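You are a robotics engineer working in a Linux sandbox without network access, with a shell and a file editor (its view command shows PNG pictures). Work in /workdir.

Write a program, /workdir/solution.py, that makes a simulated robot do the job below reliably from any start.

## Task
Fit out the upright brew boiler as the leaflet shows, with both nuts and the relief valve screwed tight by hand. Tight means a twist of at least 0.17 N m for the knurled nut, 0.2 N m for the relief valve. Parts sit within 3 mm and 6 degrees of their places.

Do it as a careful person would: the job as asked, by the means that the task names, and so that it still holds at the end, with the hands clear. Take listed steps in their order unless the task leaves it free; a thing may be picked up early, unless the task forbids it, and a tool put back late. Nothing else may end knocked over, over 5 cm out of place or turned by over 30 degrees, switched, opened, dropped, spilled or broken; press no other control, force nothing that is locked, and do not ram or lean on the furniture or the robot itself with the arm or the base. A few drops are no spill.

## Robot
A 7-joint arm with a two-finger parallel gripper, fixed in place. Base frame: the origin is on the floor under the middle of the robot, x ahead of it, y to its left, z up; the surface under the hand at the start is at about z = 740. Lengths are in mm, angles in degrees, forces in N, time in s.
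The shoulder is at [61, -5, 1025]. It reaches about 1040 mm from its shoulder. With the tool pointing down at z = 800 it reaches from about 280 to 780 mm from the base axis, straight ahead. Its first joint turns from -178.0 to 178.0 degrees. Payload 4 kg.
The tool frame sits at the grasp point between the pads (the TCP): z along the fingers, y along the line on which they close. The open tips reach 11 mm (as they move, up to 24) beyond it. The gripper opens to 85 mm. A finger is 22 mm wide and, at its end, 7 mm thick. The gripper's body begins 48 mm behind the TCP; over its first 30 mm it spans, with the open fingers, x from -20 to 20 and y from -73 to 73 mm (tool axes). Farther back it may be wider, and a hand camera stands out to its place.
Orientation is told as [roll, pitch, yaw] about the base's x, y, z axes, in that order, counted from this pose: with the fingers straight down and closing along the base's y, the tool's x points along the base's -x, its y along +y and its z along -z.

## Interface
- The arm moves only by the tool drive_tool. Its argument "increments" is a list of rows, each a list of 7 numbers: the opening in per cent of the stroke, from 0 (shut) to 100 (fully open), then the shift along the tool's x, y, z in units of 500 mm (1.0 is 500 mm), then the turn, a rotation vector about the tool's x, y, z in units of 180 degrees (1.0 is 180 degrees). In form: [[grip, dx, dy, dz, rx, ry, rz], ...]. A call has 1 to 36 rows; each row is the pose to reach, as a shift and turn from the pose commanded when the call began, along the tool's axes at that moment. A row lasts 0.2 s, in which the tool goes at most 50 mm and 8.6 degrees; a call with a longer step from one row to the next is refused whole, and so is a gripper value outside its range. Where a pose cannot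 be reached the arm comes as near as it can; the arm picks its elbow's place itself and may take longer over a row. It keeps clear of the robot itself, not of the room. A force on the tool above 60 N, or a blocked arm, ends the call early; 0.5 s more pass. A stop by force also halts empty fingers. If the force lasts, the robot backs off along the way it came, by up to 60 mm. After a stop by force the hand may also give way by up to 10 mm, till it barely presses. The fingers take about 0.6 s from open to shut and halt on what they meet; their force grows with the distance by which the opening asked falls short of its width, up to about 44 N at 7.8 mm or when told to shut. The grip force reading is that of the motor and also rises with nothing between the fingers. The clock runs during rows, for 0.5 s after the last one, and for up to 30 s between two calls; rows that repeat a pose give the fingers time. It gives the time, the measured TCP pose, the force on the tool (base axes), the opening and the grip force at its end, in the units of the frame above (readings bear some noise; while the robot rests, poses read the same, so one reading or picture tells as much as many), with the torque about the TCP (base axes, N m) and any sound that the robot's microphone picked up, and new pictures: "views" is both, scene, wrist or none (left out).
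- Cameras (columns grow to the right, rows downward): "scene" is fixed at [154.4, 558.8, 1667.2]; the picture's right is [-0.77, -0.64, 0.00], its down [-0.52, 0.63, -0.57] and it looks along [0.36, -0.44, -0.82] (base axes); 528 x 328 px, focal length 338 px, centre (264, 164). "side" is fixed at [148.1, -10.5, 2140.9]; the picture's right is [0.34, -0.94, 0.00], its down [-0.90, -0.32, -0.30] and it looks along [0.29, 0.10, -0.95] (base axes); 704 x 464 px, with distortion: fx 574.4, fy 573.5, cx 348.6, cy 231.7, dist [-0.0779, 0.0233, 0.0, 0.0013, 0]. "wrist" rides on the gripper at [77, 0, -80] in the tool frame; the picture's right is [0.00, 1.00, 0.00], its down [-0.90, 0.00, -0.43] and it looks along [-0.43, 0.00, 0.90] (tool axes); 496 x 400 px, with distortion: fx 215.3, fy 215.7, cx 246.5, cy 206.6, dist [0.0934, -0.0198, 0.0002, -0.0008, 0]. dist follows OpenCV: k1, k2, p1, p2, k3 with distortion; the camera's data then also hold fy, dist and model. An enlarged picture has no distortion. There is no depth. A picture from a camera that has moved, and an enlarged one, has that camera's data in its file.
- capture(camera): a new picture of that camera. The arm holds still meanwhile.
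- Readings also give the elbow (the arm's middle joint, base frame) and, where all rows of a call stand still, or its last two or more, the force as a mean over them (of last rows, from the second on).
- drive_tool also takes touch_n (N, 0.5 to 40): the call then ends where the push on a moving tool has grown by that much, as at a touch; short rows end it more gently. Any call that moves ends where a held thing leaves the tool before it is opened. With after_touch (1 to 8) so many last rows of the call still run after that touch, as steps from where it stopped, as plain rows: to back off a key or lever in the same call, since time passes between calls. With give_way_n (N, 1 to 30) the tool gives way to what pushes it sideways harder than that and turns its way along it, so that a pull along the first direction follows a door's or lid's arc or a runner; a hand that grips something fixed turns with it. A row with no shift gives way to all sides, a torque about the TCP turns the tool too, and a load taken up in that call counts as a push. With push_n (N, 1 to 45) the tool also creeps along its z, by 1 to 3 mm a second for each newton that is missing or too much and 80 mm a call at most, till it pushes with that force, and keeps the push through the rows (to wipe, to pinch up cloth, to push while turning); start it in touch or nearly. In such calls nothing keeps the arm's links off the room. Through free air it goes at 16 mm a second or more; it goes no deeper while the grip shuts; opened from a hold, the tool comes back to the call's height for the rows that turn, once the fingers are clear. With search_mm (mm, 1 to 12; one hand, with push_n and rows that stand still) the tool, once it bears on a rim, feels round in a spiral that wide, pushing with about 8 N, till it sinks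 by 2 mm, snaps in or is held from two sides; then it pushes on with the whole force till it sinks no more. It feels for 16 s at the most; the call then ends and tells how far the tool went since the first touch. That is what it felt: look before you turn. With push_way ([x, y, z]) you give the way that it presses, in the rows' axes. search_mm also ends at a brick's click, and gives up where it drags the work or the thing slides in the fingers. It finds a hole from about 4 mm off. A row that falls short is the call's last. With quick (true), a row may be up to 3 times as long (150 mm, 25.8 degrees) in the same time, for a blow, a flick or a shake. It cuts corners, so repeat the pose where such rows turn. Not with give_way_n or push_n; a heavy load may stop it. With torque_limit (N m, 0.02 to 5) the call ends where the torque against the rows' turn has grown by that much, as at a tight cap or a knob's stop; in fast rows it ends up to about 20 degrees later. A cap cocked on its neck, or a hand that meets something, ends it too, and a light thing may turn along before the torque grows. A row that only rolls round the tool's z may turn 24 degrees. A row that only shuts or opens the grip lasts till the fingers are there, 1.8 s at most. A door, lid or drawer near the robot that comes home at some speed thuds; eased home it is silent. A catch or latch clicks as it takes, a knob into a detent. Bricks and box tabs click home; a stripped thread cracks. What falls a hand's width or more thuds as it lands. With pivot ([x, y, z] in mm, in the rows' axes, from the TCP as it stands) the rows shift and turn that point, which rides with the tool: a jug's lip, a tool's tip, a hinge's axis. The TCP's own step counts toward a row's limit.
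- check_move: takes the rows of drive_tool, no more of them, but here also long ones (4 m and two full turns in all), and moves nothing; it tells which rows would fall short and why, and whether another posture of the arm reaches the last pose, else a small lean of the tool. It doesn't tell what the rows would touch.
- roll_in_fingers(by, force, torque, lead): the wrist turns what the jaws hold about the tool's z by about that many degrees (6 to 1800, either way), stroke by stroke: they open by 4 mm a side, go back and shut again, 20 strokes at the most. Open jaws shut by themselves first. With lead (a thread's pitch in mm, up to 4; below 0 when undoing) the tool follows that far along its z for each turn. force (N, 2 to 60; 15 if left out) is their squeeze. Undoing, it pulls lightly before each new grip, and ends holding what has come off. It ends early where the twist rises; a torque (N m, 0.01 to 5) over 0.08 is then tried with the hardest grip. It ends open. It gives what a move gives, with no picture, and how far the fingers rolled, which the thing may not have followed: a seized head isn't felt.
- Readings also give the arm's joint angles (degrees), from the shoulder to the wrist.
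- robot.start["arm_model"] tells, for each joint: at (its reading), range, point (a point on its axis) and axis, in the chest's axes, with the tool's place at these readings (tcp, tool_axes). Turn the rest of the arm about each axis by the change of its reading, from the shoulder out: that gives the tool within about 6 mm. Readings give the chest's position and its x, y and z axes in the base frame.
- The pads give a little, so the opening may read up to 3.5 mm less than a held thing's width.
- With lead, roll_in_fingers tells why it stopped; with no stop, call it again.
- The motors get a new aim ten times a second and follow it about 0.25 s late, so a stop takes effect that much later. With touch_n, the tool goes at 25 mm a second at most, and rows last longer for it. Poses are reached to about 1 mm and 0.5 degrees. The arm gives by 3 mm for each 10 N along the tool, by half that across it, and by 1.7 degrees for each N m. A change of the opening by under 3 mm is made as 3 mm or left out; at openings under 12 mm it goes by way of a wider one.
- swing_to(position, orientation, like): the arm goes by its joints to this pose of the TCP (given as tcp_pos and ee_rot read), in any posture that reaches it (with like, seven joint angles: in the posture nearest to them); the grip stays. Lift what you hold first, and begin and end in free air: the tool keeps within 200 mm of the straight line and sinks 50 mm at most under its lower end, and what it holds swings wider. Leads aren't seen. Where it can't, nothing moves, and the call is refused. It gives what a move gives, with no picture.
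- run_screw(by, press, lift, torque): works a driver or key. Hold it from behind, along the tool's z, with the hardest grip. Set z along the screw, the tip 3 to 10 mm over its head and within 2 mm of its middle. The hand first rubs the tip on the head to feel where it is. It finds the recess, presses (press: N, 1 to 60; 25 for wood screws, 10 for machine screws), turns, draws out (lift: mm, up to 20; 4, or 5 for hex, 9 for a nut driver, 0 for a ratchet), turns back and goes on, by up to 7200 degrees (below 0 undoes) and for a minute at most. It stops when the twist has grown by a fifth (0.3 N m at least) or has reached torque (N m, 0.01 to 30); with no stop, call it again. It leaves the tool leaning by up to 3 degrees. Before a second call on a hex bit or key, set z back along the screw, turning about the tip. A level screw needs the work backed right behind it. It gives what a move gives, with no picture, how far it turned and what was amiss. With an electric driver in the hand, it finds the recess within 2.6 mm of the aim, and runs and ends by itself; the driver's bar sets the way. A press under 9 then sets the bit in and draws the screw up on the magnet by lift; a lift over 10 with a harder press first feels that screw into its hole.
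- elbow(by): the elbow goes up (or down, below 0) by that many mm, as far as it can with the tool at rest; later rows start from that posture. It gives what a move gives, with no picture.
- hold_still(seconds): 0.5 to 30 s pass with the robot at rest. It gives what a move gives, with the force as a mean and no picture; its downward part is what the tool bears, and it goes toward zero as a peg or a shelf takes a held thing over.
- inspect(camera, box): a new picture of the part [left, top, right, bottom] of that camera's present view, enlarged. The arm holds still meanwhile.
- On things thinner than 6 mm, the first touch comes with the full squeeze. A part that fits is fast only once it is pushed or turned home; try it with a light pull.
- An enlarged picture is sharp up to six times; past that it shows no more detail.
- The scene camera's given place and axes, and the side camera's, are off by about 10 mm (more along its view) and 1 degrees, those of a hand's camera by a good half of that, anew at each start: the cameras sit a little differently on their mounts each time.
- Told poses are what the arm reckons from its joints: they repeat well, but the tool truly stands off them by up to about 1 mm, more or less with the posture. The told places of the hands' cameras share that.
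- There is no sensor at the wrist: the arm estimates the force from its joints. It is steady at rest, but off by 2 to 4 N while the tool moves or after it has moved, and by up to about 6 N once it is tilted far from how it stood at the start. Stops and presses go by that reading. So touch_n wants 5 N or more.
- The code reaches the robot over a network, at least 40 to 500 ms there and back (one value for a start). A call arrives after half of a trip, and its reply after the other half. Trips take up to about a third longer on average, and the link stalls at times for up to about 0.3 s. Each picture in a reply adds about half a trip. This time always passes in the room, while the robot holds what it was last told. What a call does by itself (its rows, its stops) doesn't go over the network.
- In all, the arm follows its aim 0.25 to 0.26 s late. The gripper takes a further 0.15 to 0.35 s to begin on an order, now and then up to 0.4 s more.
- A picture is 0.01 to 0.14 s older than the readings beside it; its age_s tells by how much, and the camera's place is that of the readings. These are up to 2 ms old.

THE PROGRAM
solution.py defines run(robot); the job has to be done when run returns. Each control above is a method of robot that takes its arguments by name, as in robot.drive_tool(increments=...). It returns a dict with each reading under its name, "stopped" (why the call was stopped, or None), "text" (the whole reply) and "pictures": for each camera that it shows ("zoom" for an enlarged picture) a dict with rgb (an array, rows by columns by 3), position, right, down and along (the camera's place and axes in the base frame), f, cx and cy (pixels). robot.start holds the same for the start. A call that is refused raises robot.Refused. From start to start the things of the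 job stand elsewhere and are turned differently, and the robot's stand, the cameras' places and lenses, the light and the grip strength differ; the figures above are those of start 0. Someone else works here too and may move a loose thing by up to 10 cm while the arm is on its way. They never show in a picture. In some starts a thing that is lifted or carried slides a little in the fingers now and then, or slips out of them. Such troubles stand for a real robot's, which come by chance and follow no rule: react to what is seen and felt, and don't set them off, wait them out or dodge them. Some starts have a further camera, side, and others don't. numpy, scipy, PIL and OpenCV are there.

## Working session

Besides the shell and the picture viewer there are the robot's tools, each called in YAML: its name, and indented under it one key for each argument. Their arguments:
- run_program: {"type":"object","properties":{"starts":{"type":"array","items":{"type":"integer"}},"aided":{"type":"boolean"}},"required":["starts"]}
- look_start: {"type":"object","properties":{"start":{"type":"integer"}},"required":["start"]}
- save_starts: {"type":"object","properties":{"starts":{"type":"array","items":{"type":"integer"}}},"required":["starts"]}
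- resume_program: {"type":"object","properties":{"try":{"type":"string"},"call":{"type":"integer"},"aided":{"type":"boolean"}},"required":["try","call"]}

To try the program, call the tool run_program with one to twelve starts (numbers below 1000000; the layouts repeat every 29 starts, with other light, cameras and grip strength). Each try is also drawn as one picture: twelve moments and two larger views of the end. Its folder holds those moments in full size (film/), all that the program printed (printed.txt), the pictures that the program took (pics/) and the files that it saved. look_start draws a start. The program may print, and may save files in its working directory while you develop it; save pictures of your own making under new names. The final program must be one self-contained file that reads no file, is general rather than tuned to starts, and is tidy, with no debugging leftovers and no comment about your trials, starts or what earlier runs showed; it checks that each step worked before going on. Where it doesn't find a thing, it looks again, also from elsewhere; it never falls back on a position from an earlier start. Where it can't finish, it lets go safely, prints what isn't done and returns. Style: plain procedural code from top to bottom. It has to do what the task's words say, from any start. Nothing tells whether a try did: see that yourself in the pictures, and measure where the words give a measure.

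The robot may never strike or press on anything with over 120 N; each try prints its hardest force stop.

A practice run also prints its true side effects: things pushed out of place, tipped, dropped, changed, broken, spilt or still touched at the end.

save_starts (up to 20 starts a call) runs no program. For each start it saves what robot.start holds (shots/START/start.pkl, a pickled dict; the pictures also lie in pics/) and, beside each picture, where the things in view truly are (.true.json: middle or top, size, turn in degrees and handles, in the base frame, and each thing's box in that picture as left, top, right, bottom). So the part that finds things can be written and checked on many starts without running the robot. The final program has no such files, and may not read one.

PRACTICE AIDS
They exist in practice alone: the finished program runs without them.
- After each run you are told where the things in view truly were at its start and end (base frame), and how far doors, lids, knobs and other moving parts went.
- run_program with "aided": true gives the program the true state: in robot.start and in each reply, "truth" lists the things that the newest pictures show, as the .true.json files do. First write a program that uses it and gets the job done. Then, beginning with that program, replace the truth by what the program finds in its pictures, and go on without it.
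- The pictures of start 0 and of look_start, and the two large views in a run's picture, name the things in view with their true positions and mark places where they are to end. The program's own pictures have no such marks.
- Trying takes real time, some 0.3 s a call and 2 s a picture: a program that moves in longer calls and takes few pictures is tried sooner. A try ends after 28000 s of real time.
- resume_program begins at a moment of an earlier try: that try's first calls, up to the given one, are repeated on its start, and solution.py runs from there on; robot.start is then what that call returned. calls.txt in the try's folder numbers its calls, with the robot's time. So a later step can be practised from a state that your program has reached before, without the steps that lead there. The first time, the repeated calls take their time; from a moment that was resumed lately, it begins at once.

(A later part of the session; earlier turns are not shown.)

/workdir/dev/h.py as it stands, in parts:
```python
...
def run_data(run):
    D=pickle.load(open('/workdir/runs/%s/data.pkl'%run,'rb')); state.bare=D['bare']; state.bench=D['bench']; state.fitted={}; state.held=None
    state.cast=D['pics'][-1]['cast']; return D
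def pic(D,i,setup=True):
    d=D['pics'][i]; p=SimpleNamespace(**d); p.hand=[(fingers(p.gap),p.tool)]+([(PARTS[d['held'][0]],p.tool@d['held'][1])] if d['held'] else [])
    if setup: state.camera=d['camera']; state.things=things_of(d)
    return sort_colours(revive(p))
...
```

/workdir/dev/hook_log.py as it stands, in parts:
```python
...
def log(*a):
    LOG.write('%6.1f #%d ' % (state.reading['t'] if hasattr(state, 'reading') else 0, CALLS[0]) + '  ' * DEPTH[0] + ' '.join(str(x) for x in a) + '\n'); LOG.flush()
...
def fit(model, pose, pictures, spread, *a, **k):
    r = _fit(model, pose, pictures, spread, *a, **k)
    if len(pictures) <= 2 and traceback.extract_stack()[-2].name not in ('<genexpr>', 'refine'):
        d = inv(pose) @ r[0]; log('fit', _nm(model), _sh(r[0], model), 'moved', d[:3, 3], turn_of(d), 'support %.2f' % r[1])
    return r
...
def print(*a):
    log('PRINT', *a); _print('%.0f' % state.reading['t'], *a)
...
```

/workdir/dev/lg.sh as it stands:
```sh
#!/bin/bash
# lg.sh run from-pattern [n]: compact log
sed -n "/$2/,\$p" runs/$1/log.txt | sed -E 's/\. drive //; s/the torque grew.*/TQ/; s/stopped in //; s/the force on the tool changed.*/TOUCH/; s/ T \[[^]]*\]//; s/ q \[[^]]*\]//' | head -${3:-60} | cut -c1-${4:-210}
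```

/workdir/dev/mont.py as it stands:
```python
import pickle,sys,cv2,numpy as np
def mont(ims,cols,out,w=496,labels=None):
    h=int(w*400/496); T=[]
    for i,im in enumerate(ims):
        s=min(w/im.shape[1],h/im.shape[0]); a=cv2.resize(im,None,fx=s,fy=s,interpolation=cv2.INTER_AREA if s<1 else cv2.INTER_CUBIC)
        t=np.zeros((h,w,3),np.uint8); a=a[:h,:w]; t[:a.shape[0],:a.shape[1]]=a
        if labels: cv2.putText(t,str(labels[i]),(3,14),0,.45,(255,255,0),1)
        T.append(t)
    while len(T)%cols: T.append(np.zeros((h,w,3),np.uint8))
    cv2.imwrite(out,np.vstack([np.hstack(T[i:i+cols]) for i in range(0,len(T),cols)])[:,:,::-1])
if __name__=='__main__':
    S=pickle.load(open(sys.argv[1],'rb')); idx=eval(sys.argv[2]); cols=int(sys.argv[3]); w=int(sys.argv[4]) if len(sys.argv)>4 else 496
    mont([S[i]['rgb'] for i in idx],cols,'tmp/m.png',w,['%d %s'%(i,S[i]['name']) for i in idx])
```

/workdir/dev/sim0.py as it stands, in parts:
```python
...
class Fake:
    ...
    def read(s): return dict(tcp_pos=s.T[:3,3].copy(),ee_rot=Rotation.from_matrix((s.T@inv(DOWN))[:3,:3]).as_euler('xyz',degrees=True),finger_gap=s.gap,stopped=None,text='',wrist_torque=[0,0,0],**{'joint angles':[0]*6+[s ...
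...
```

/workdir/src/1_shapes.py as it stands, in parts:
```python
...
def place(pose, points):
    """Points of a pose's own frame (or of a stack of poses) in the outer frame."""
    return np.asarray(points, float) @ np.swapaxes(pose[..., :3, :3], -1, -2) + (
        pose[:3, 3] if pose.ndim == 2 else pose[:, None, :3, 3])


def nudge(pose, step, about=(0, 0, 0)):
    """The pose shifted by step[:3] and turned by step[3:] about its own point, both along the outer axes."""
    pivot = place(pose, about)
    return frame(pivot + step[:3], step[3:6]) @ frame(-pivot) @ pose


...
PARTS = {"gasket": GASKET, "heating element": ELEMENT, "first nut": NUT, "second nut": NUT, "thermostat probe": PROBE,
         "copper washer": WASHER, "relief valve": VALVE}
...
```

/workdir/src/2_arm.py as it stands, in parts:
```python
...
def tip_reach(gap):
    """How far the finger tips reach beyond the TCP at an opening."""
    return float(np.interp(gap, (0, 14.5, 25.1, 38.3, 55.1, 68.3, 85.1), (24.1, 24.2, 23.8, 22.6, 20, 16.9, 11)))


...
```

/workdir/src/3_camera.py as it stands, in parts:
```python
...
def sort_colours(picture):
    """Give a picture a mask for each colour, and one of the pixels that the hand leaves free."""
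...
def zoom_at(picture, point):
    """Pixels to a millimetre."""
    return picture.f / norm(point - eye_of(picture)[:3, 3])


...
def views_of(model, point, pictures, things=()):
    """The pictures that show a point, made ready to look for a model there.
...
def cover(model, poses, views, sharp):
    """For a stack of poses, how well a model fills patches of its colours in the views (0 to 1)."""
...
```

```bash
cd /workdir && grep -n "held moved" -B2 runs/011_start*/log.txt | grep -E "snap|fit|held" | cut -c1-235 | sed 's/runs\/011_//; s/log.txt-//' | awk '{$2="";print}' | head -130
```

```text
start0/78-  #47 snap 18
start0/79-  #47 fit gasket [-0.2 0.1 16.8] yaw 21.5 tilt 179.9 moved [-0.2 -0.1 -0.9] [-0.1 -0. 0.2] support 0.75
start0/log.txt:80:  #47 held moved [0.1 0.2 0.9] [ 0. 0.1 -0.2] world [558.7 231.7 996. ] yaw 21.4 tilt 0.5 truth [([559.0, 232.0, 996.0], -159.0, 1)]
start0/114-  #70 snap 24
start0/115-  #70 fit heating element [-0.2 -0. 53.9] yaw -158.2 tilt 179.8 moved [-0.3 0.1 -0. ] [ 0. -0. 0.] support 0.79
start0/log.txt:116:  #70 held moved [-0.1 0.4 0. ] [ 0. -0. -0.] world [555.7 231.7 958.9] yaw 21.1 tilt 0.3 truth [([556.0, 231.0, 956.0], 21.0, 0)]
start0/151-  #94 snap 30
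start0/152-  #94 fit first nut [ 0.9 -0.1 20. ] yaw -63.4 tilt 179.8 moved [-0.1 0.3 -0.1] [-0. -0. -0.] support 0.50
start0/log.txt:153:  #94 held moved [-0.3 -0. 0.1] [-0. 0. 0.] world [528. 205.4 992.1] yaw 21.0 tilt 0.3 truth [([528.0, 206.0, 992.0], 84.0, 0), ([393.0, 314.0, 746.0], 101.0, 0)]
start0/312-  #213 snap 48
start0/313-  #213 fit first nut [-0. 0. 21.6] yaw -12.7 tilt 180.0 moved [ 0.4 0. -0.1] [0. 0. 0.] support 0.43
start0/log.txt:314:  #213 held moved [0.1 0.6 0.5] [-1.4 2.4 -0.6] world [618.8 90.9 991.1] yaw 22.0 tilt 2.5 truth [([554.0, 188.0, 884.0], 72.0, 0), ([619.0, 91.0, 991.0], -92.0, 1)]
start0/395-  #281 snap 54
start0/396-  #281 fit thermostat probe [-0.3 -0.2 41.5] yaw 20.1 tilt 179.7 moved [-0.3 -0.2 0.1] [-0. -0. -0.] support 0.61
start0/log.txt:397:  #281 held moved [-0.3 -0.2 -0.1] [-0. 0. 0.] world [516.7 130.7 971.3] yaw -39.1 tilt 0.2 truth [([517.0, 130.0, 972.0], -158.0, 1)]
start0/431-  #304 snap 60
start0/432-  #304 fit copper washer [-1.1 0.3 20.5] yaw 42.2 tilt 179.8 moved [-0.5 -0.8 0.2] [0. 0. 0.] support 0.56
start0/log.txt:433:  #304 held moved [-0.8 -0.5 -0.2] [ 0. 0. -0.] world [619.7 89.7 991. ] yaw 20.8 tilt 0.6 truth [([619.0, 91.0, 992.0], -58.0, 3)]
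start1/76-  #45 snap 18
start1/77-  #45 fit gasket [ 0.6 -0.1 17. ] yaw -91.7 tilt 173.8 moved [ 0.7 -0.3 -0.2] [-0. 0. 0.3] support 0.86
start1/log.txt:78:  #45 held moved [ 0.3 -0.7 0.3] [ 0. 0. -0.3] world [544.6 118.1 967.4] yaw 121.1 tilt 0.3 truth [([545.0, 118.0, 968.0], -59.0, 1)]
start1/112-  #68 snap 24
start1/113-  #68 fit heating element [ 0. -0.2 52.9] yaw 143.1 tilt 179.8 moved [ 0.1 -0.1 -0.2] [-0. -0. -0.] support 0.48
start1/log.txt:114:  #68 held moved [ 0.1 -0.1 0.2] [0. 0. 0.] world [532.2 113.2 939. ] yaw 120.3 tilt 0.4 truth [([532.0, 113.0, 935.0], -60.0, 0)]
start1/148-  #91 snap 30
start1/149-  #91 fit first nut [ 0.2 0. 20.2] yaw -2.5 tilt 180.0 moved [-0.2 0.4 -0.1] [0. 0. 0.1] support 0.57
start1/log.txt:150:  #91 held moved [ 0. -0.5 0.1] [ 0. 0. -0.1] world [529.5 193. 972.1] yaw -59.6 tilt 0.3 truth [([530.0, 193.0, 973.0], 45.0, 0), ([500.0, 411.0, 754.0], -34.0, 0)]
start1/232-  #161 snap 36
start1/233-  #161 fit first nut [ 0.1 -0.2 21.5] yaw 155.4 tilt 179.6 moved [ 0.3 0.5 -0.2] [ 0. -0. -0.1] support 0.58
start1/log.txt:234:  #161 held moved [0.2 0.6 0.2] [-0. -0. 0.1] world [582.3 75.2 969.8] yaw -59.8 tilt 0.2 truth [([621.0, 191.0, 884.0], 32.0, 0), ([583.0, 75.0, 970.0], -79.0, 0)]
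start1/321-  #235 snap 42
start1/322-  #235 fit thermostat probe [-0.1 0.1 40.4] yaw -10.0 tilt 180.0 moved [ 0.1 -0.4 0.1] [0. 0. 0.] support 0.71
start1/log.txt:323:  #235 held moved [-0.4 -0.1 -0.1] [ 0. 0. -0.] world [557.9 224. 951.9] yaw -179.2 tilt 0.2 truth [([558.0, 223.0, 952.0], 121.0, 0)]
start1/358-  #259 snap 48
start1/359-  #259 fit copper washer [ 0.3 0.1 20.4] yaw 75.5 tilt 179.6 moved [ 0. -0.2 -0.3] [-0. -0. -0.] support 0.75
start1/log.txt:360:  #259 held moved [-0.4 0.1 0.8] [-0.7 0.1 -0.7] world [555.7 223.7 971.2] yaw -58.7 tilt 0.5 truth [([556.0, 223.0, 972.0], -60.0, 0)]
start1/440-  #307 snap 65
start1/441-  #307 fit relief valve [-10.2 0.2 18.4] yaw -164.9 tilt 90.2 moved [-0.2 0.6 -0.6] [ 0.4 -0.1 -0. ] support 0.52
start1/log.txt:442:  #307 held moved [-0.6 -0.3 -0.4] [-0. -0. 0.4] world [447. -24.9 786.8] yaw -156.1 tilt 92.7 truth [([447.0, -25.0, 788.0], -95.0, 93)]
start1/444-  #309 snap 66
start1/445-  #309 fit relief valve [-10. 0.1 18.2] yaw -165.3 tilt 90.1 moved [-0.2 0. 0.2] [-0.4 0.1 0. ] support 0.60
start1/log.txt:446:  #309 held moved [ 0.2 -0.1 -0.2] [ 0. -0. -0.4] world [ 464.9 -260.8 774.5] yaw -32.3 tilt 92.8 truth [([465.0, -260.0, 775.0], 59.0, 93)]
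start1/467-  #325 snap 69
start1/468-  #325 fit relief valve [-9.5 0.2 21.2] yaw 150.5 tilt 105.1 moved [-0.2 0. 0.1] [ 0.4 0.3 -0.1] support 0.48
start1/log.txt:469:  #325 held moved [ 0.1 0. -0.2] [ 0. -0. 0.5] world [ 460.3 -265. 786.5] yaw -60.5 tilt 93.0 truth [([461.0, -265.0, 787.0], 60.0, 93)]
start1/471-  #327 snap 70
start1/472-  #327 fit relief valve [-9.3 0.2 21.2] yaw 150.6 tilt 105.1 moved [-0. 0. 0.1] [ 0.1 0.1 -0. ] support 0.57
start1/log.txt:473:  #327 held moved [ 0.1 0. -0. ] [ 0. -0. 0.1] world [ 520.7 -332.6 784.6] yaw 24.2 tilt 0.1 truth [([520.0, -333.0, 785.0], 145.0, 1)]
start1/498-  #345 snap 74
start1/499-  #345 fit relief valve [ 0.5 -0.1 23.7] yaw 85.1 tilt 179.8 moved [0.4 0.4 0.1] [-0. 0. -0.4] support 0.71
start1/log.txt:500:  #345 held moved [ 0.6 -0.2 -0.1] [ 0. -0. 0.4] world [529.1 192.1 967.2] yaw -59.0 tilt 0.2 truth [([530.0, 191.0, 969.0], 61.0, 1)]
start17/76-  #45 snap 18
start17/77-  #45 fit gasket [ 0.5 0.1 16.1] yaw -111.9 tilt 179.9 moved [-0.1 -0.2 -0.2] [0.1 0. 0.7] support 0.81
start17/log.txt:78:  #45 held moved [0.2 0.1 0.2] [-0. -0.1 -0.7] world [550. 78.1 988.7] yaw 78.4 tilt 0.6 truth [([550.0, 78.0, 989.0], -102.0, 1)]
start2/78-  #47 snap 18
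start2/79-  #47 fit gasket [-1. -0. 16.3] yaw 119.5 tilt 179.9 moved [-0.4 1. -0.2] [-0. -0. -0.2] support 0.86
start2/log.txt:80:  #47 held moved [-1. 0.4 0.2] [0. 0. 0.2] world [507. 70.1 985.4] yaw 130.7 tilt 0.2 truth [([507.0, 70.0, 986.0], -49.0, 0)]
start2/114-  #70 snap 24
start2/115-  #70 fit heating element [-0.5 0.1 53.8] yaw 96.8 tilt 179.8 moved [0.2 0.1 0. ] [ 0. -0. -0.1] support 0.67
start2/log.txt:116:  #70 held moved [-0.1 -0.2 -0. ] [ 0. -0. 0.1] world [504.7 72.3 947.3] yaw 130.8 tilt 0.3 truth [([505.0, 73.0, 945.0], 131.0, 1)]
start2/124-  #76 snap 26
start2/125-  #76 fit heating element [ 0. 0.3 53.7] yaw 124.8 tilt 179.8 moved [-0.2 -0.5 0.1] [0. 0. 0.2] support 0.55
start2/log.txt:126:  #76 held moved [ 0.6 0.2 -0.1] [-0. -0.1 -0.2] world [506.3 71.7 948.8] yaw 130.9 tilt 0.4 truth [([505.0, 72.0, 947.0], 131.0, 2)]
start2/160-  #99 snap 32
start2/161-  #99 fit first nut [ 0.1 -0. 19.3] yaw 144.9 tilt 179.9 moved [-0.2 0.2 -0. ] [ 0. -0. -0.] support 0.51
start2/log.txt:162:  #99 held moved [0.1 0.2 0. ] [-0. -0. 0.] world [489.7 148.9 984.1] yaw 130.9 tilt 0.1 truth [([489.0, 149.0, 984.0], -62.0, 0), ([541.0, 320.0, 754.0], -4.0, 0)]
start2/237-  #162 snap 38
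start2/238-  #162 fit first nut [ 0.2 -0.1 22.1] yaw -104.7 tilt 179.9 moved [ 0.1 0.1 -0.2] [0. 0. 0.] support 0.58
start2/log.txt:239:  #162 held moved [-0. 0.1 0.2] [-0. 0. -0.] world [569.8 203.8 979.9] yaw 131.2 tilt 0.4 truth [([553.0, 85.0, 885.0], -28.0, 0), ([570.0, 203.0, 981.0], 145.0, 0)]
start2/327-  #237 snap 44
start2/328-  #237 fit thermostat probe [ 0.3 -0.3 41.4] yaw 65.1 tilt 179.8 moved [-0. 0.5 0.1] [ 0.1 -0. -0. ] support 0.79
start2/log.txt:329:  #237 held moved [-0. -0.4 -0.1] [0.1 0. 0. ] world [619.6 65.6 961.4] yaw 131.2 tilt 0.3 truth [([620.0, 66.0, 963.0], 14.0, 0)]
start2/363-  #260 snap 50
start2/364-  #260 fit copper washer [-0.7 0. 20.6] yaw -16.1 tilt 179.9 moved [-0.5 -0.1 -0.1] [0. 0. 0.] support 0.76
start2/log.txt:365:  #260 held moved [ 0.1 -0.5 0.1] [ 0. 0. -0.] world [590.1 201.2 982.1] yaw 146.3 tilt 0.1 truth [([590.0, 201.0, 983.0], 68.0, 1)]
start2/394-  #280 snap 55
start2/395-  #280 fit relief valve [-10.5 0.3 16.9] yaw -150.1 tilt 74.8 moved [-0.3 -0.1 -0.3] [ 0.1 -0. 0. ] support 0.42
start2/log.txt:396:  #280 held moved [ 3.3 0.4 -6.3] [ 0.4 -36.9 -1.4] world [331.1 -68.5 789.8] yaw -122.1 tilt 129.3 truth [([332.0, -68.0, 787.0], -64.0, 92)]
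start2/439-  #303 snap 66
start2/440-  #303 fit relief valve [-8.2 0.3 12.8] yaw -150.9 tilt 37.9 moved [ 0. 0.2 -0. ] [ 0.1 -0. 0.1] support 0.50
start2/log.txt:441:  #303 held moved [ 0. -0.1 -0. ] [-0. -0. 0.1] world [ 598.6 -271.3 1056.1] yaw -50.7 tilt 142.5 truth [([599.0, -270.0, 1054.0], 6.0, 106)]
start2/483-  #325 snap 77
start2/484-  #325 fit relief valve [-8.2 0.2 12.8] yaw -150.9 tilt 37.9 moved [ 0. 0. -0.] [-0. 0. -0.] support 0.44
start2/log.txt:485:  #325 held moved [-0. -0. -0.] [-0. -0. -0.] world [ 599.2 -271.7 1057.2] yaw -50.6 tilt 142.2 truth [([599.0, -270.0, 1055.0], 6.0, 105)]
start3/77-  #46 snap 18
start3/78-  #46 fit gasket [-0.1 0.1 17.2] yaw -89.7 tilt 161.8 moved [0.4 0.5 0.1] [-0. -0.2 0.4] support 0.72
start3/log.txt:79:  #46 held moved [-0.5 -0.4 0. ] [ 0. 0. -0.4] world [ 531.8 322.6 1011.3] yaw -0.9 tilt 0.6 truth [([532.0, 322.0, 1012.0], -1.0, 1)]
start3/111-  #67 snap 24
start3/112-  #67 fit heating element [-0.3 -0.1 52.8] yaw 150.8 tilt 179.8 moved [ 0.1 -0.4 0.7] [-0.1 -0. 0.1] support 0.80
start3/log.txt:113:  #67 held moved [-0.3 0.1 -0.7] [-0. -0.1 -0.1] world [538.6 136.3 947.1] yaw -1.4 tilt 0.3 truth [([539.0, 137.0, 945.0], 179.0, 0)]
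start3/148-  #91 snap 30
start3/149-  #91 fit first nut [ 0.2 0.1 20.1] yaw 20.5 tilt 179.6 moved [-0.4 0.1 -0.1] [-0. 0. -0.] support 0.52
start3/log.txt:150:  #91 held moved [ 0.1 -0.4 0.1] [ 0. -0. 0.] world [539. 134.5 979.6] yaw -1.7 tilt 0.7 truth [([539.0, 135.0, 980.0], 51.0, 1), ([591.0, 370.0, 754.0], -15.0, 0)]
start3/251-  #180 snap 36
start3/252-  #180 fit first nut [ 0.6 0.2 20. ] yaw -59.2 tilt 180.0 moved [-0.4 -0. -0. ] [ 0. -0. 0.] support 0.52
start3/log.txt:253:  #180 held moved [ 0.3 -0.3 0. ] [-0. -0. -0.] world [592.7 162.1 978.7] yaw -1.6 tilt 0.4 truth [([515.0, 253.0, 884.0], 42.0, 0), ([593.0, 162.0, 979.0], -13.0, 0)]
start3/332-  #246 snap 42
start3/333-  #246 fit thermostat probe [ 0.3 -0.2 41.3] yaw -153.7 tilt 179.8 moved [ 0.1 -0.1 0.1] [ 0. -0. -0.] support 0.63
start3/log.txt:334:  #246 held moved [-0. 0.1 -0.1] [-0. 0. 0.] world [454.8 213.4 959.3] yaw -61.3 tilt 0.6 truth [([455.0, 213.0, 961.0], 174.0, 0)]
start3/367-  #268 snap 48
start3/368-  #268 fit copper washer [ 1.5 0.1 20.8] yaw 18.9 tilt 179.8 moved [ 0.4 0.5 -0.3] [ 0. 0. -0.] support 0.65
start3/log.txt:369:  #268 held moved [0.2 0.3 1. ] [-0.4 0.8 0.5] world [518.6 137.2 977.4] yaw -1.7 tilt 0.6 truth [([519.0, 138.0, 978.0], -92.0, 0)]
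start3/399-  #289 snap 53
start3/400-  #289 fit relief valve [-9.8 0. 18.9] yaw -150.1 tilt 105.0 moved [0.1 0.4 0.3] [-0.1 0.1 0. ] support 0.75
start3/log.txt:401:  #289 held moved [ 0.3 -0.5 -0.2] [-0. -0.1 -0.2] world [ 558.7 -109.4 795.9] yaw -105.1 tilt 90.2 truth [([560.0, -109.0, 796.0], -45.0, 92)]
start3/404-  #292 snap 54
start3/405-  #292 fit relief valve [-9.7 -0.1 18.8] yaw -150.1 tilt 105.0 moved [-0. 0.1 0.1] [-0. 0. 0.] support 0.74
start3/log.txt:406:  #292 held moved [ 0.1 -0.1 -0.1] [-0. -0. -0.] world [ 552.1 -284.1 785.3] yaw 90.1 tilt 0.3 truth [([553.0, -284.0, 784.0], 150.0, 3)]
start3/431-  #310 snap 58
start3/432-  #310 fit relief valve [ 1.1 -0.1 24.2] yaw 147.1 tilt 179.8 moved [ 1. -0. -0.3] [0.1 0.1 0.4] support 0.69
start3/log.txt:433:  #310 held moved [0.9 0.6 0.3] [ 0.1 -0.1 -0.4] world [466.6 174.1 975.5] yaw -1.0 tilt 0.4 truth [([467.0, 174.0, 976.0], 119.0, 1)]
start5/75-  #45 snap 18
start5/76-  #45 fit gasket [-0.2 0. 16.8] yaw 3.6 tilt 180.0 moved [-0. -0.3 -0.1] [ 0. -0. -0.6] support 0.84
start5/log.txt:77:  #45 held moved [0.3 0. 0.1] [ 0. -0. 0.6] world [633.4 151.5 979.1] yaw 77.2 tilt 0.5 truth [([633.0, 152.0, 980.0], -103.0, 1)]
start5/111-  #68 snap 24
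start5/112-  #68 fit heating element [-0.2 0.1 53.8] yaw 10.6 tilt 179.9 moved [-0.6 0.1 0. ] [-0. -0. 0.4] support 0.73
start5/log.txt:113:  #68 held moved [ 0.2 -0.6 -0. ] [-0. -0. -0.4] world [632.4 152.6 942.4] yaw -101.6 tilt 0.4 truth [([633.0, 152.0, 940.0], -102.0, 0)]
start5/148-  #92 snap 30
start5/149-  #92 fit first nut [ 0.5 0.2 21.3] yaw 133.5 tilt 167.9 moved [ 0.2 0.7 -0. ] [-0. -0. 0.1] support 0.64
start5/log.txt:150:  #92 held moved [ 0.7 -0.3 0.2] [-0. 0. -0.1] world [699.4 82.7 961.8] yaw 77.6 tilt 0.2 truth [([699.0, 83.0, 963.0], -22.0, 0), ([594.0, 309.0, 754.0], -83.0, 0)]
start5/240-  #170 snap 36
start5/241-  #170 fit first nut [-0.7 0.1 22.2] yaw 75.1 tilt 174.1 moved [-0.2 0.2 -0.1] [ 0. 0. -0.] support 0.65
start5/log.txt:242:  #170 held moved [ 0.3 -0.1 0.1] [0. 0. 0.] world [651.5 165.1 965.9] yaw -132.3 tilt 0.7 truth [([664.0, 115.0, 884.0], -23.0, 0), ([652.0, 165.0, 967.0], 146.0, 0)]
start5/336-  #251 snap 42
start5/337-  #251 fit thermostat probe [-2.6 0.2 41.5] yaw 119.8 tilt 173.8 moved [-0.1 0.5 0. ] [-0.1 -0.1 0.3] support 0.76
start5/log.txt:338:  #251 held moved [ 0.4 -0.5 0. ] [-0.1 -0. -0.3] world [684.5 70.3 945.6] yaw 18.0 tilt 0.5 truth [([684.0, 69.0, 947.0], -44.0, 1)]
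start5/370-  #272 snap 48
start5/371-  #272 fit copper washer [-0.1 -0.2 20.7] yaw 129.0 tilt 179.6 moved [ 0.9 -0.1 0. ] [-0. 0. -0.] support 0.78
start5/log.txt:372:  #272 held moved [-0.2 -0.9 -0. ] [-0. 0. 0.] world [671.7 196.4 974.8] yaw 47.6 tilt 0.3 truth [([672.0, 196.0, 977.0], 126.0, 0)]
start5/400-  #291 snap 53
```

```bash
cd /workdir && cat > dev/v3.py <<'EOF'
exec(open('/workdir/dev/h.py').read())
# score tables of slide/swing hypotheses on held pictures
import re
for run in sys.argv[1:]:
    D=run_data(run); L=open('runs/%s/log.txt'%run).read().split('\n')
    ids=[int(L[k-2].split()[-1]) for k,l in enumerate(L) if 'held moved' in l]
    for i in ids:
        p=pic(D,i); d=D['pics'][i]; model=PARTS[d['held'][0]]; grasp=d['held'][1]
        p.hand=p.hand[:1]; sort_colours(p); hand=p.tool; now=hand@grasp
        views=views_of(model,place(now,model.anchor),[p]); reach=round(2+1.2*zoom_at(p,place(now,model.anchor)))
        about=place(inv(grasp),(0,0,tip_reach(p.gap)-6)); t0=time.time(); out=[]
        for slide,swing in [(s,0) for s in (-6,-3,0,2,4,6,9)]+[(0,w) for w in (8,-8,18,-18)]:
            pose,sup=fit(model,nudge(now,np.r_[0,0,-slide,swing*hand[:3,1]],about),views,(1,1,.7,.3,.3,1),reach)
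            out.append('%2.0f/%2.0f'%(100*cover(model,pose[None],views,True)[0],100*sup))
        print(run,i,d['held'][0][-6:],' '.join(out[:2]),'|',out[2],'|',' '.join(out[3:7]),'||',' '.join(out[7:]),'%.1fs'%(time.time()-t0),flush=True)
EOF
python3 dev/v3.py 011_start0 011_start1 011_start2 > tmp/a.txt & python3 dev/v3.py 011_start3 011_start5 011_start17 > tmp/b.txt; wait; cat tmp/a.txt tmp/b.txt
```

```text
011_start0 18 gasket 43/35 50/38 | 75/74 | 75/79 70/65 55/45 39/38 || 47/43 58/43 19/28 47/35 0.2s
011_start0 24 lement 57/39 54/46 | 56/79 | 56/73 51/49 52/33 53/32 || 48/45 62/43 43/37 43/41 0.2s
011_start0 30 st nut 35/19 72/47 | 73/51 | 72/62 34/23 33/19 32/25 || 68/43 72/37 53/32 73/40 0.1s
011_start0 48 st nut 32/16 42/19 | 74/48 | 72/53 43/23 35/24 34/22 || 71/45 69/36 54/29 49/23 0.1s
011_start0 54  probe 28/52 46/67 | 53/65 | 37/48 30/51 30/51 34/41 || 50/56 49/67 51/41 25/53 0.2s
011_start0 60 washer 26/24 64/38 | 71/55 | 62/36 20/19 16/20 17/12 || 58/43 66/34 30/30 60/37 0.1s
011_start1 18 gasket 53/38 73/61 | 78/86 | 78/86 75/63 58/39 46/35 || 62/52 66/47 29/34 71/37 0.2s
011_start1 24 lement 47/35 52/40 | 55/72 | 54/77 54/74 50/35 50/32 || 51/45 47/48 53/28 47/42 0.2s
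011_start1 30 st nut 32/21 69/41 | 68/57 | 66/58 38/15 35/17 27/23 || 65/41 68/39 47/31 66/49 0.1s
011_start1 36 st nut 32/15 70/42 | 72/59 | 70/60 48/30 35/29 34/23 || 67/46 72/48 50/34 54/25 0.1s
011_start1 42  probe 17/58 36/78 | 40/73 | 43/76 27/60 28/64 30/54 || 41/62 37/63 37/42 16/46 0.2s
011_start1 48 washer 25/10 55/27 | 72/82 | 73/79 62/36 19/16 15/15 || 65/56 67/40 37/36 60/34 0.1s
011_start1 65  valve 30/32 58/47 | 59/51 | 44/33 39/23 41/19 29/21 || 41/39 55/31 29/38 52/27 0.2s
011_start1 66  valve 31/37 58/47 | 60/58 | 49/31 44/25 42/19 31/22 || 49/42 59/41 28/44 59/28 0.2s
011_start1 69  valve 34/29 63/43 | 64/49 | 54/35 50/31 39/25 34/22 || 49/47 63/35 19/38 59/27 0.2s
011_start1 70  valve 44/27 60/52 | 65/59 | 59/58 37/42 34/44 33/30 || 48/43 64/38 18/39 58/28 0.2s
011_start1 74  valve 55/34 69/54 | 69/73 | 62/64 53/40 45/35 45/33 || 68/29 47/40 65/20  4/31 0.2s
011_start2 18 gasket 46/36 74/56 | 79/85 | 79/82 72/57 53/41 35/36 || 51/43 61/42 23/30 55/32 0.2s
011_start2 24 lement 50/31 56/44 | 57/66 | 57/62 60/42 59/41 56/30 || 57/39 54/48 45/34 43/38 0.2s
011_start2 26 lement 49/32 53/62 | 56/56 | 57/46 55/40 55/43 52/27 || 55/41 50/48 45/33 39/42 0.2s
011_start2 32 st nut 32/19 50/25 | 71/52 | 67/53 35/27 32/26 31/20 || 65/41 72/43 47/25 72/37 0.1s
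011_start2 38 st nut 33/16 71/44 | 73/54 | 70/58 38/19 33/21 37/21 || 68/42 74/42 51/31 52/25 0.1s
011_start2 44  probe 33/55 53/71 | 59/80 | 59/70 41/61 39/63 35/44 || 57/62 58/68 56/39 31/50 0.2s
011_start2 50 washer 17/15 56/26 | 73/78 | 72/66 65/43 20/16 18/13 || 57/51 66/48 30/37 61/38 0.1s
011_start2 55  valve 50/40 49/48 | 48/45 | 38/32 36/26 37/21 35/18 || 39/35 50/41 31/34 46/25 0.2s
011_start2 66  valve  9/31 19/33 | 45/50 | 44/38 40/24 40/22 36/22 || 45/35 44/39 42/38 29/29 0.2s
011_start2 77  valve  6/32 20/32 | 44/46 | 45/37 41/25 43/24 38/29 || 44/38 43/36 43/34 25/29 0.2s
011_start3 18 gasket 37/25 67/44 | 77/72 | 63/40 47/29 30/17 26/12 || 31/38 54/38 20/29 51/27 0.2s
011_start3 24 lement 58/35 65/76 | 65/81 | 63/74 57/33 57/28 57/31 || 55/49 61/44 46/38 54/36 0.2s
011_start3 30 st nut 28/24 43/28 | 53/52 | 51/51 38/19 31/27 30/30 || 52/44 52/41 45/36 52/38 0.1s
011_start3 36 st nut 33/19 65/41 | 68/52 | 64/59 38/22 30/21 32/20 || 63/47 65/37 48/40 67/38 0.1s
011_start3 42  probe 32/49 47/64 | 52/66 | 49/59 34/61 34/55 33/48 || 52/62 47/54 56/40 23/49 0.2s
011_start3 48 washer 16/14 51/25 | 70/65 | 71/81 69/51 22/13 16/16 || 62/42 63/45 35/25 59/36 0.1s
011_start3 53  valve 30/21 39/35 | 63/78 | 59/40 46/29 42/24 35/33 || 37/40 59/45  6/42 58/38 0.2s
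011_start3 54  valve 45/34 58/46 | 63/73 | 56/63 34/55 32/45 32/33 || 33/46 61/44  8/37 60/25 0.2s
011_start3 58  valve 42/24 57/38 | 69/60 | 62/67 45/49 43/46 43/37 || 64/31 58/46 59/28 15/43 0.2s
011_start5 18 gasket 49/37 74/54 | 77/85 | 77/82 68/44 55/40 42/36 || 54/43 66/46 25/30 67/32 0.2s
011_start5 24 lement 45/42 45/52 | 44/73 | 44/63 43/43 38/35 38/32 || 39/55 44/49 49/38 39/43 0.2s
011_start5 30 st nut 46/19 72/40 | 74/63 | 73/56 70/44 55/36 35/22 || 74/47 61/38 72/41 39/52 0.1s
011_start5 36 st nut 34/26 73/43 | 73/65 | 70/54 66/43 40/29 36/22 || 71/46 65/51 60/38 45/32 0.1s
011_start5 42  probe 37/41 58/65 | 63/72 | 62/65 38/54 32/53 27/42 || 56/40 58/63 52/34 19/40 0.2s
011_start5 48 washer 26/13 72/59 | 72/78 | 72/63 44/14 22/16 17/14 || 58/54 71/45 30/31 63/33 0.1s
011_start5 53  valve 30/25 61/49 | 62/53 | 49/29 44/27 40/30 35/27 || 52/47 62/35 38/41 60/24 0.2s
011_start5 54  valve 41/32 52/40 | 63/58 | 63/60 58/57 27/46 33/37 || 57/46 62/34 31/33 60/25 0.2s
011_start5 58  valve 40/27 48/30 | 63/33 | 70/45 69/50 63/40 44/39 || 59/24 50/48 53/26 17/35 0.2s
011_start17 18 gasket 44/40 71/51 | 76/80 | 72/73 60/45 53/40 38/37 || 49/48 63/47 25/33 61/33 0.2s
```

```bash
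cd /workdir && dev/lg.sh 011_start17 "> take heating" 40 230; cat runs/011_start17/printed.txt; dev/lg.sh 011_start0 "> take second" 30 230
```

```text
 113.6 #53   > take heating element
 113.6 #53     < plan_grasp heating element parking None slant 0 goal [417.9  -5.3 847.3] cpu 0.0
 113.6 #54     n=12 g=62.1  -> [338.2, -46.2, 940.6] [0.1, 0.2, -152.5] gap 62.7 F [1.3, 1.4, -1.0]  
 117.7 #55     snap 21
 117.7 #56     n=4 g=62.1  -> [417.8, -4.8, 941.7] [-0.1, -0.4, -151.8] gap 62.4 F [1.3, 0.1, 0.0]  
 120.1 #57     snap 22
 120.1 #57     < locate heating element [417.9  -5.3 792.9] yaw 117.7 tilt 0.0 sure 0.61 truth [([418.0, -5.0, 790.0], 118.0, 0)] cpu 0.6
 120.1 #57     < plan_grasp heating element parking None slant 0 goal [417.9  -5.3 846.6] cpu 0.0
 120.1 #57     > pick heating element
 120.1 #58       n=1 g=66.0  -> [417.7, -5.1, 941.9] [-0.1, -0.3, -152.3] gap 66.8 F [0.8, 0.2, -0.7]  
 123.1 #59       n=3 g=66.0  -> [417.8, -5.1, 898.1] [0.1, 0.3, -151.8] gap 66.8 F [0.1, 2.0, -0.1]  
 124.7 #60       n=4 g=66.0  -> [418.0, -6.0, 864.4] [0.0, 0.2, -152.3] gap 66.8 F [0.8, -0.7, 0.3]  
 126.4 #61       n=5 g=66.0 {'touch_n': 8} -> [418.2, -5.2, 846.7] [0.2, -0.3, -152.3] gap 66.5 F [0.9, 0.8, 0.1]  
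 128.4 #62       n=1 g=0.0  -> [418.3, -5.2, 847.0] [0.2, -0.3, -152.4] gap 0.0 F [0.9, 0.7, 0.2]  
 130.3 #63       n=1 g=66.0  -> [418.3, -5.2, 847.0] [0.2, -0.3, -152.4] gap 66.0 F [0.8, 0.6, 0.1]  
 132.0 #63 PRINT Trouble with the heating element: the fingers did not close on the heating element.
 132.0 #63 > recover heating element
 132.0 #64   n=1 g=74.0  -> [418.4, -5.2, 847.0] [0.2, -0.3, -152.4] gap 74.0 F [0.6, 1.0, 0.2]  
 133.4 #65   n=6 g=74.0  -> [417.9, -5.4, 906.7] [0.2, -0.2, -152.3] gap 74.0 F [0.2, 0.5, -0.9]  
 135.5 #65   > survey heating element
 135.5 #66     n=1 g=85.0  -> [417.9, -5.4, 906.7] [-0.2, -0.5, -152.4] gap 84.8 F [0.2, 1.3, 0.0]  
 137.0 #67     n=12 g=85.0  -> [489.3, -220.1, 1070.4] [0.3, 0.1, -84.1] gap 84.8 F [1.8, 1.6, -0.7]  
 140.3 #68     snap 23
 140.3 #69     n=6 g=85.0  -> [489.6, -49.0, 1070.1] [-0.3, -0.2, -77.1] gap 84.8 F [0.2, -0.2, -1.0]  
 143.1 #70     snap 24
 143.1 #71     n=6 g=85.0  -> [490.6, 119.5, 1069.3] [0.0, 0.1, -70.1] gap 84.8 F [1.5, 0.6, -0.1]  
 146.1 #72     snap 25
 146.1 #73     n=6 g=85.0  -> [489.1, 289.9, 1070.7] [0.2, 0.0, -63.4] gap 84.8 F [0.0, 0.9, -1.0]  
 148.8 #74     snap 26
 148.8 #75     n=9 g=85.0  -> [489.9, 459.8, 1069.3] [-0.1, -0.1, -59.2] gap 84.8 F [-0.8, 1.6, 0.1]  
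 152.4 #76     snap 27
 152.4 #77     n=26 g=85.0  -> [568.4, 376.5, 1070.5] [-0.1, 0.0, 116.7] gap 84.8 F [0.7, 2.2, -1.3]  
 159.2 #78     snap 28
 159.2 #79     n=6 g=85.0  -> [600.2, 229.0, 1069.6] [0.0, 0.1, 112.9] gap 84.8 F [1.3, 1.3, 0.1]  
 162.1 #80     snap 29
 162.1 #81     n=6 g=85.0  -> [600.4, 60.2, 1069.6] [0.1, -0.2, 107.2] gap 84.8 F [0.8, 1.3, -0.8]  
 164.9 #82     snap 30
 164.9 #83     n=6 g=85.0  -> [600.1, -109.4, 1070.4] [0.0, 0.1, 101.1] gap 84.8 F [0.6, 1.0, -1.0]  
 167.8 #84     snap 31
 167.8 #85     n=7 g=85.0  -> [600.3, -280.0, 1070.3] [-0.2, 0.0, 95.9] gap 84.8 F [1.3, 1.9, -0.4]  
132 Trouble with the heating element: the fingers did not close on the heating element.
192 Trouble with the heating element: the heating element is no longer where it was.
254 Trouble with the heating element: the heating element is no longer where it was.
 315.2 #165   > take second nut
 315.2 #165     < plan_grasp second nut parking None slant 0 goal [391.6 312.5 766.1] cpu 0.3
 315.2 #166     n=6 g=33.0  -> [446.2, 239.8, 842.6] [0.2, 0.0, -53.4] gap 33.2 F [0.5, 3.4, -1.8]  
 317.6 #167     snap 33
 317.6 #168     n=4 g=33.0  -> [392.2, 313.2, 843.4] [-0.2, 0.1, -53.4] gap 33.2 F [0.1, 0.0, 0.3]  
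 319.2 #169     snap 34
 319.2 #169     < locate first nut [392.4 313.3 745.3] yaw 11.7 tilt 0.0 sure 0.60 truth [([554.0, 188.0, 884.0], 72.0, 0), ([393.0, 314.0, 746.0], 101.0, 0)] cpu 0.2
 319.2 #169     < plan_grasp second nut parking None slant 0 goal [392.3 313.4 765.1] cpu 0.2
 319.2 #169     > pick second nut
 319.2 #170       n=1 g=36.0  -> [392.3, 312.9, 843.3] [-0.2, 0.2, -53.4] gap 36.1 F [0.0, -0.1, 0.3]  
 321.2 #171       n=3 g=36.0  -> [391.7, 313.7, 791.5] [-0.1, -0.1, -48.1] gap 36.1 F [0.1, 0.5, 0.5]  
 322.4 #172       n=2 g=36.0  -> [393.0, 312.6, 783.4] [0.5, -0.2, -48.2] gap 36.1 F [0.9, -1.4, -2.4]  
 323.5 #173       n=2 g=36.0  -> [392.3, 313.8, 783.3] [0.0, -0.1, -48.7] gap 36.1 F [0.7, -0.9, -1.7]  
 324.5 #174       n=5 g=36.0 {'touch_n': 8} -> [391.9, 313.6, 764.8] [-0.1, 0.2, -48.3] gap 36.1 F [2.3, -0.4, -0.9]  
 326.1 #175       n=1 g=0.0  -> [391.9, 313.6, 765.0] [-0.1, 0.2, -48.3] gap 0.0 F [2.4, -0.4, -0.9]  
 327.3 #176       n=1 g=36.0  -> [391.8, 313.6, 765.0] [-0.1, 0.2, -48.3] gap 36.1 F [2.4, -0.4, -1.0]  
 328.6 #176 PRINT Trouble with the second nut: the fingers did not close on the second nut.
 328.6 #176 > recover second nut
 328.6 #177   n=1 g=44.1  -> [391.9, 313.6, 765.0] [-0.1, 0.2, -48.3] gap 44.0 F [2.4, -0.5, -1.0]  
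 329.6 #178   n=5 g=44.1  -> [392.1, 313.4, 825.2] [0.0, 0.2, -48.3] gap 44.0 F [1.6, -0.9, -0.4]  
 331.2 #178   > survey second nut
 331.2 #179     n=1 g=85.0  -> [392.1, 313.6, 825.1] [-0.1, 0.2, -48.3] gap 85.1 F [1.5, -1.2, 0.2]  
 332.9 #180     n=20 g=85.0  -> [492.1, -220.3, 1069.8] [-0.3, -0.2, -84.0] gap 85.1 F [-0.7, -0.4, -0.2]  
 337.6 #181     snap 35
 337.6 #182     n=6 g=85.0  -> [489.4, -49.0, 1070.4] [0.3, 0.1, -77.3] gap 85.1 F [-0.3, -1.3, -0.1]  
 339.7 #183     snap 36
 339.7 #184     n=6 g=85.0  -> [489.6, 119.6, 1070.2] [-0.1, 0.0, -69.6] gap 85.1 F [0.5, 0.8, -0.1]  
 341.7 #185     snap 37
 341.7 #186     n=6 g=85.0  -> [489.6, 290.2, 1070.3] [-0.1, 0.1, -63.6] gap 85.1 F [-0.3, -0.4, 1.1]  
 343.7 #187     snap 38
```

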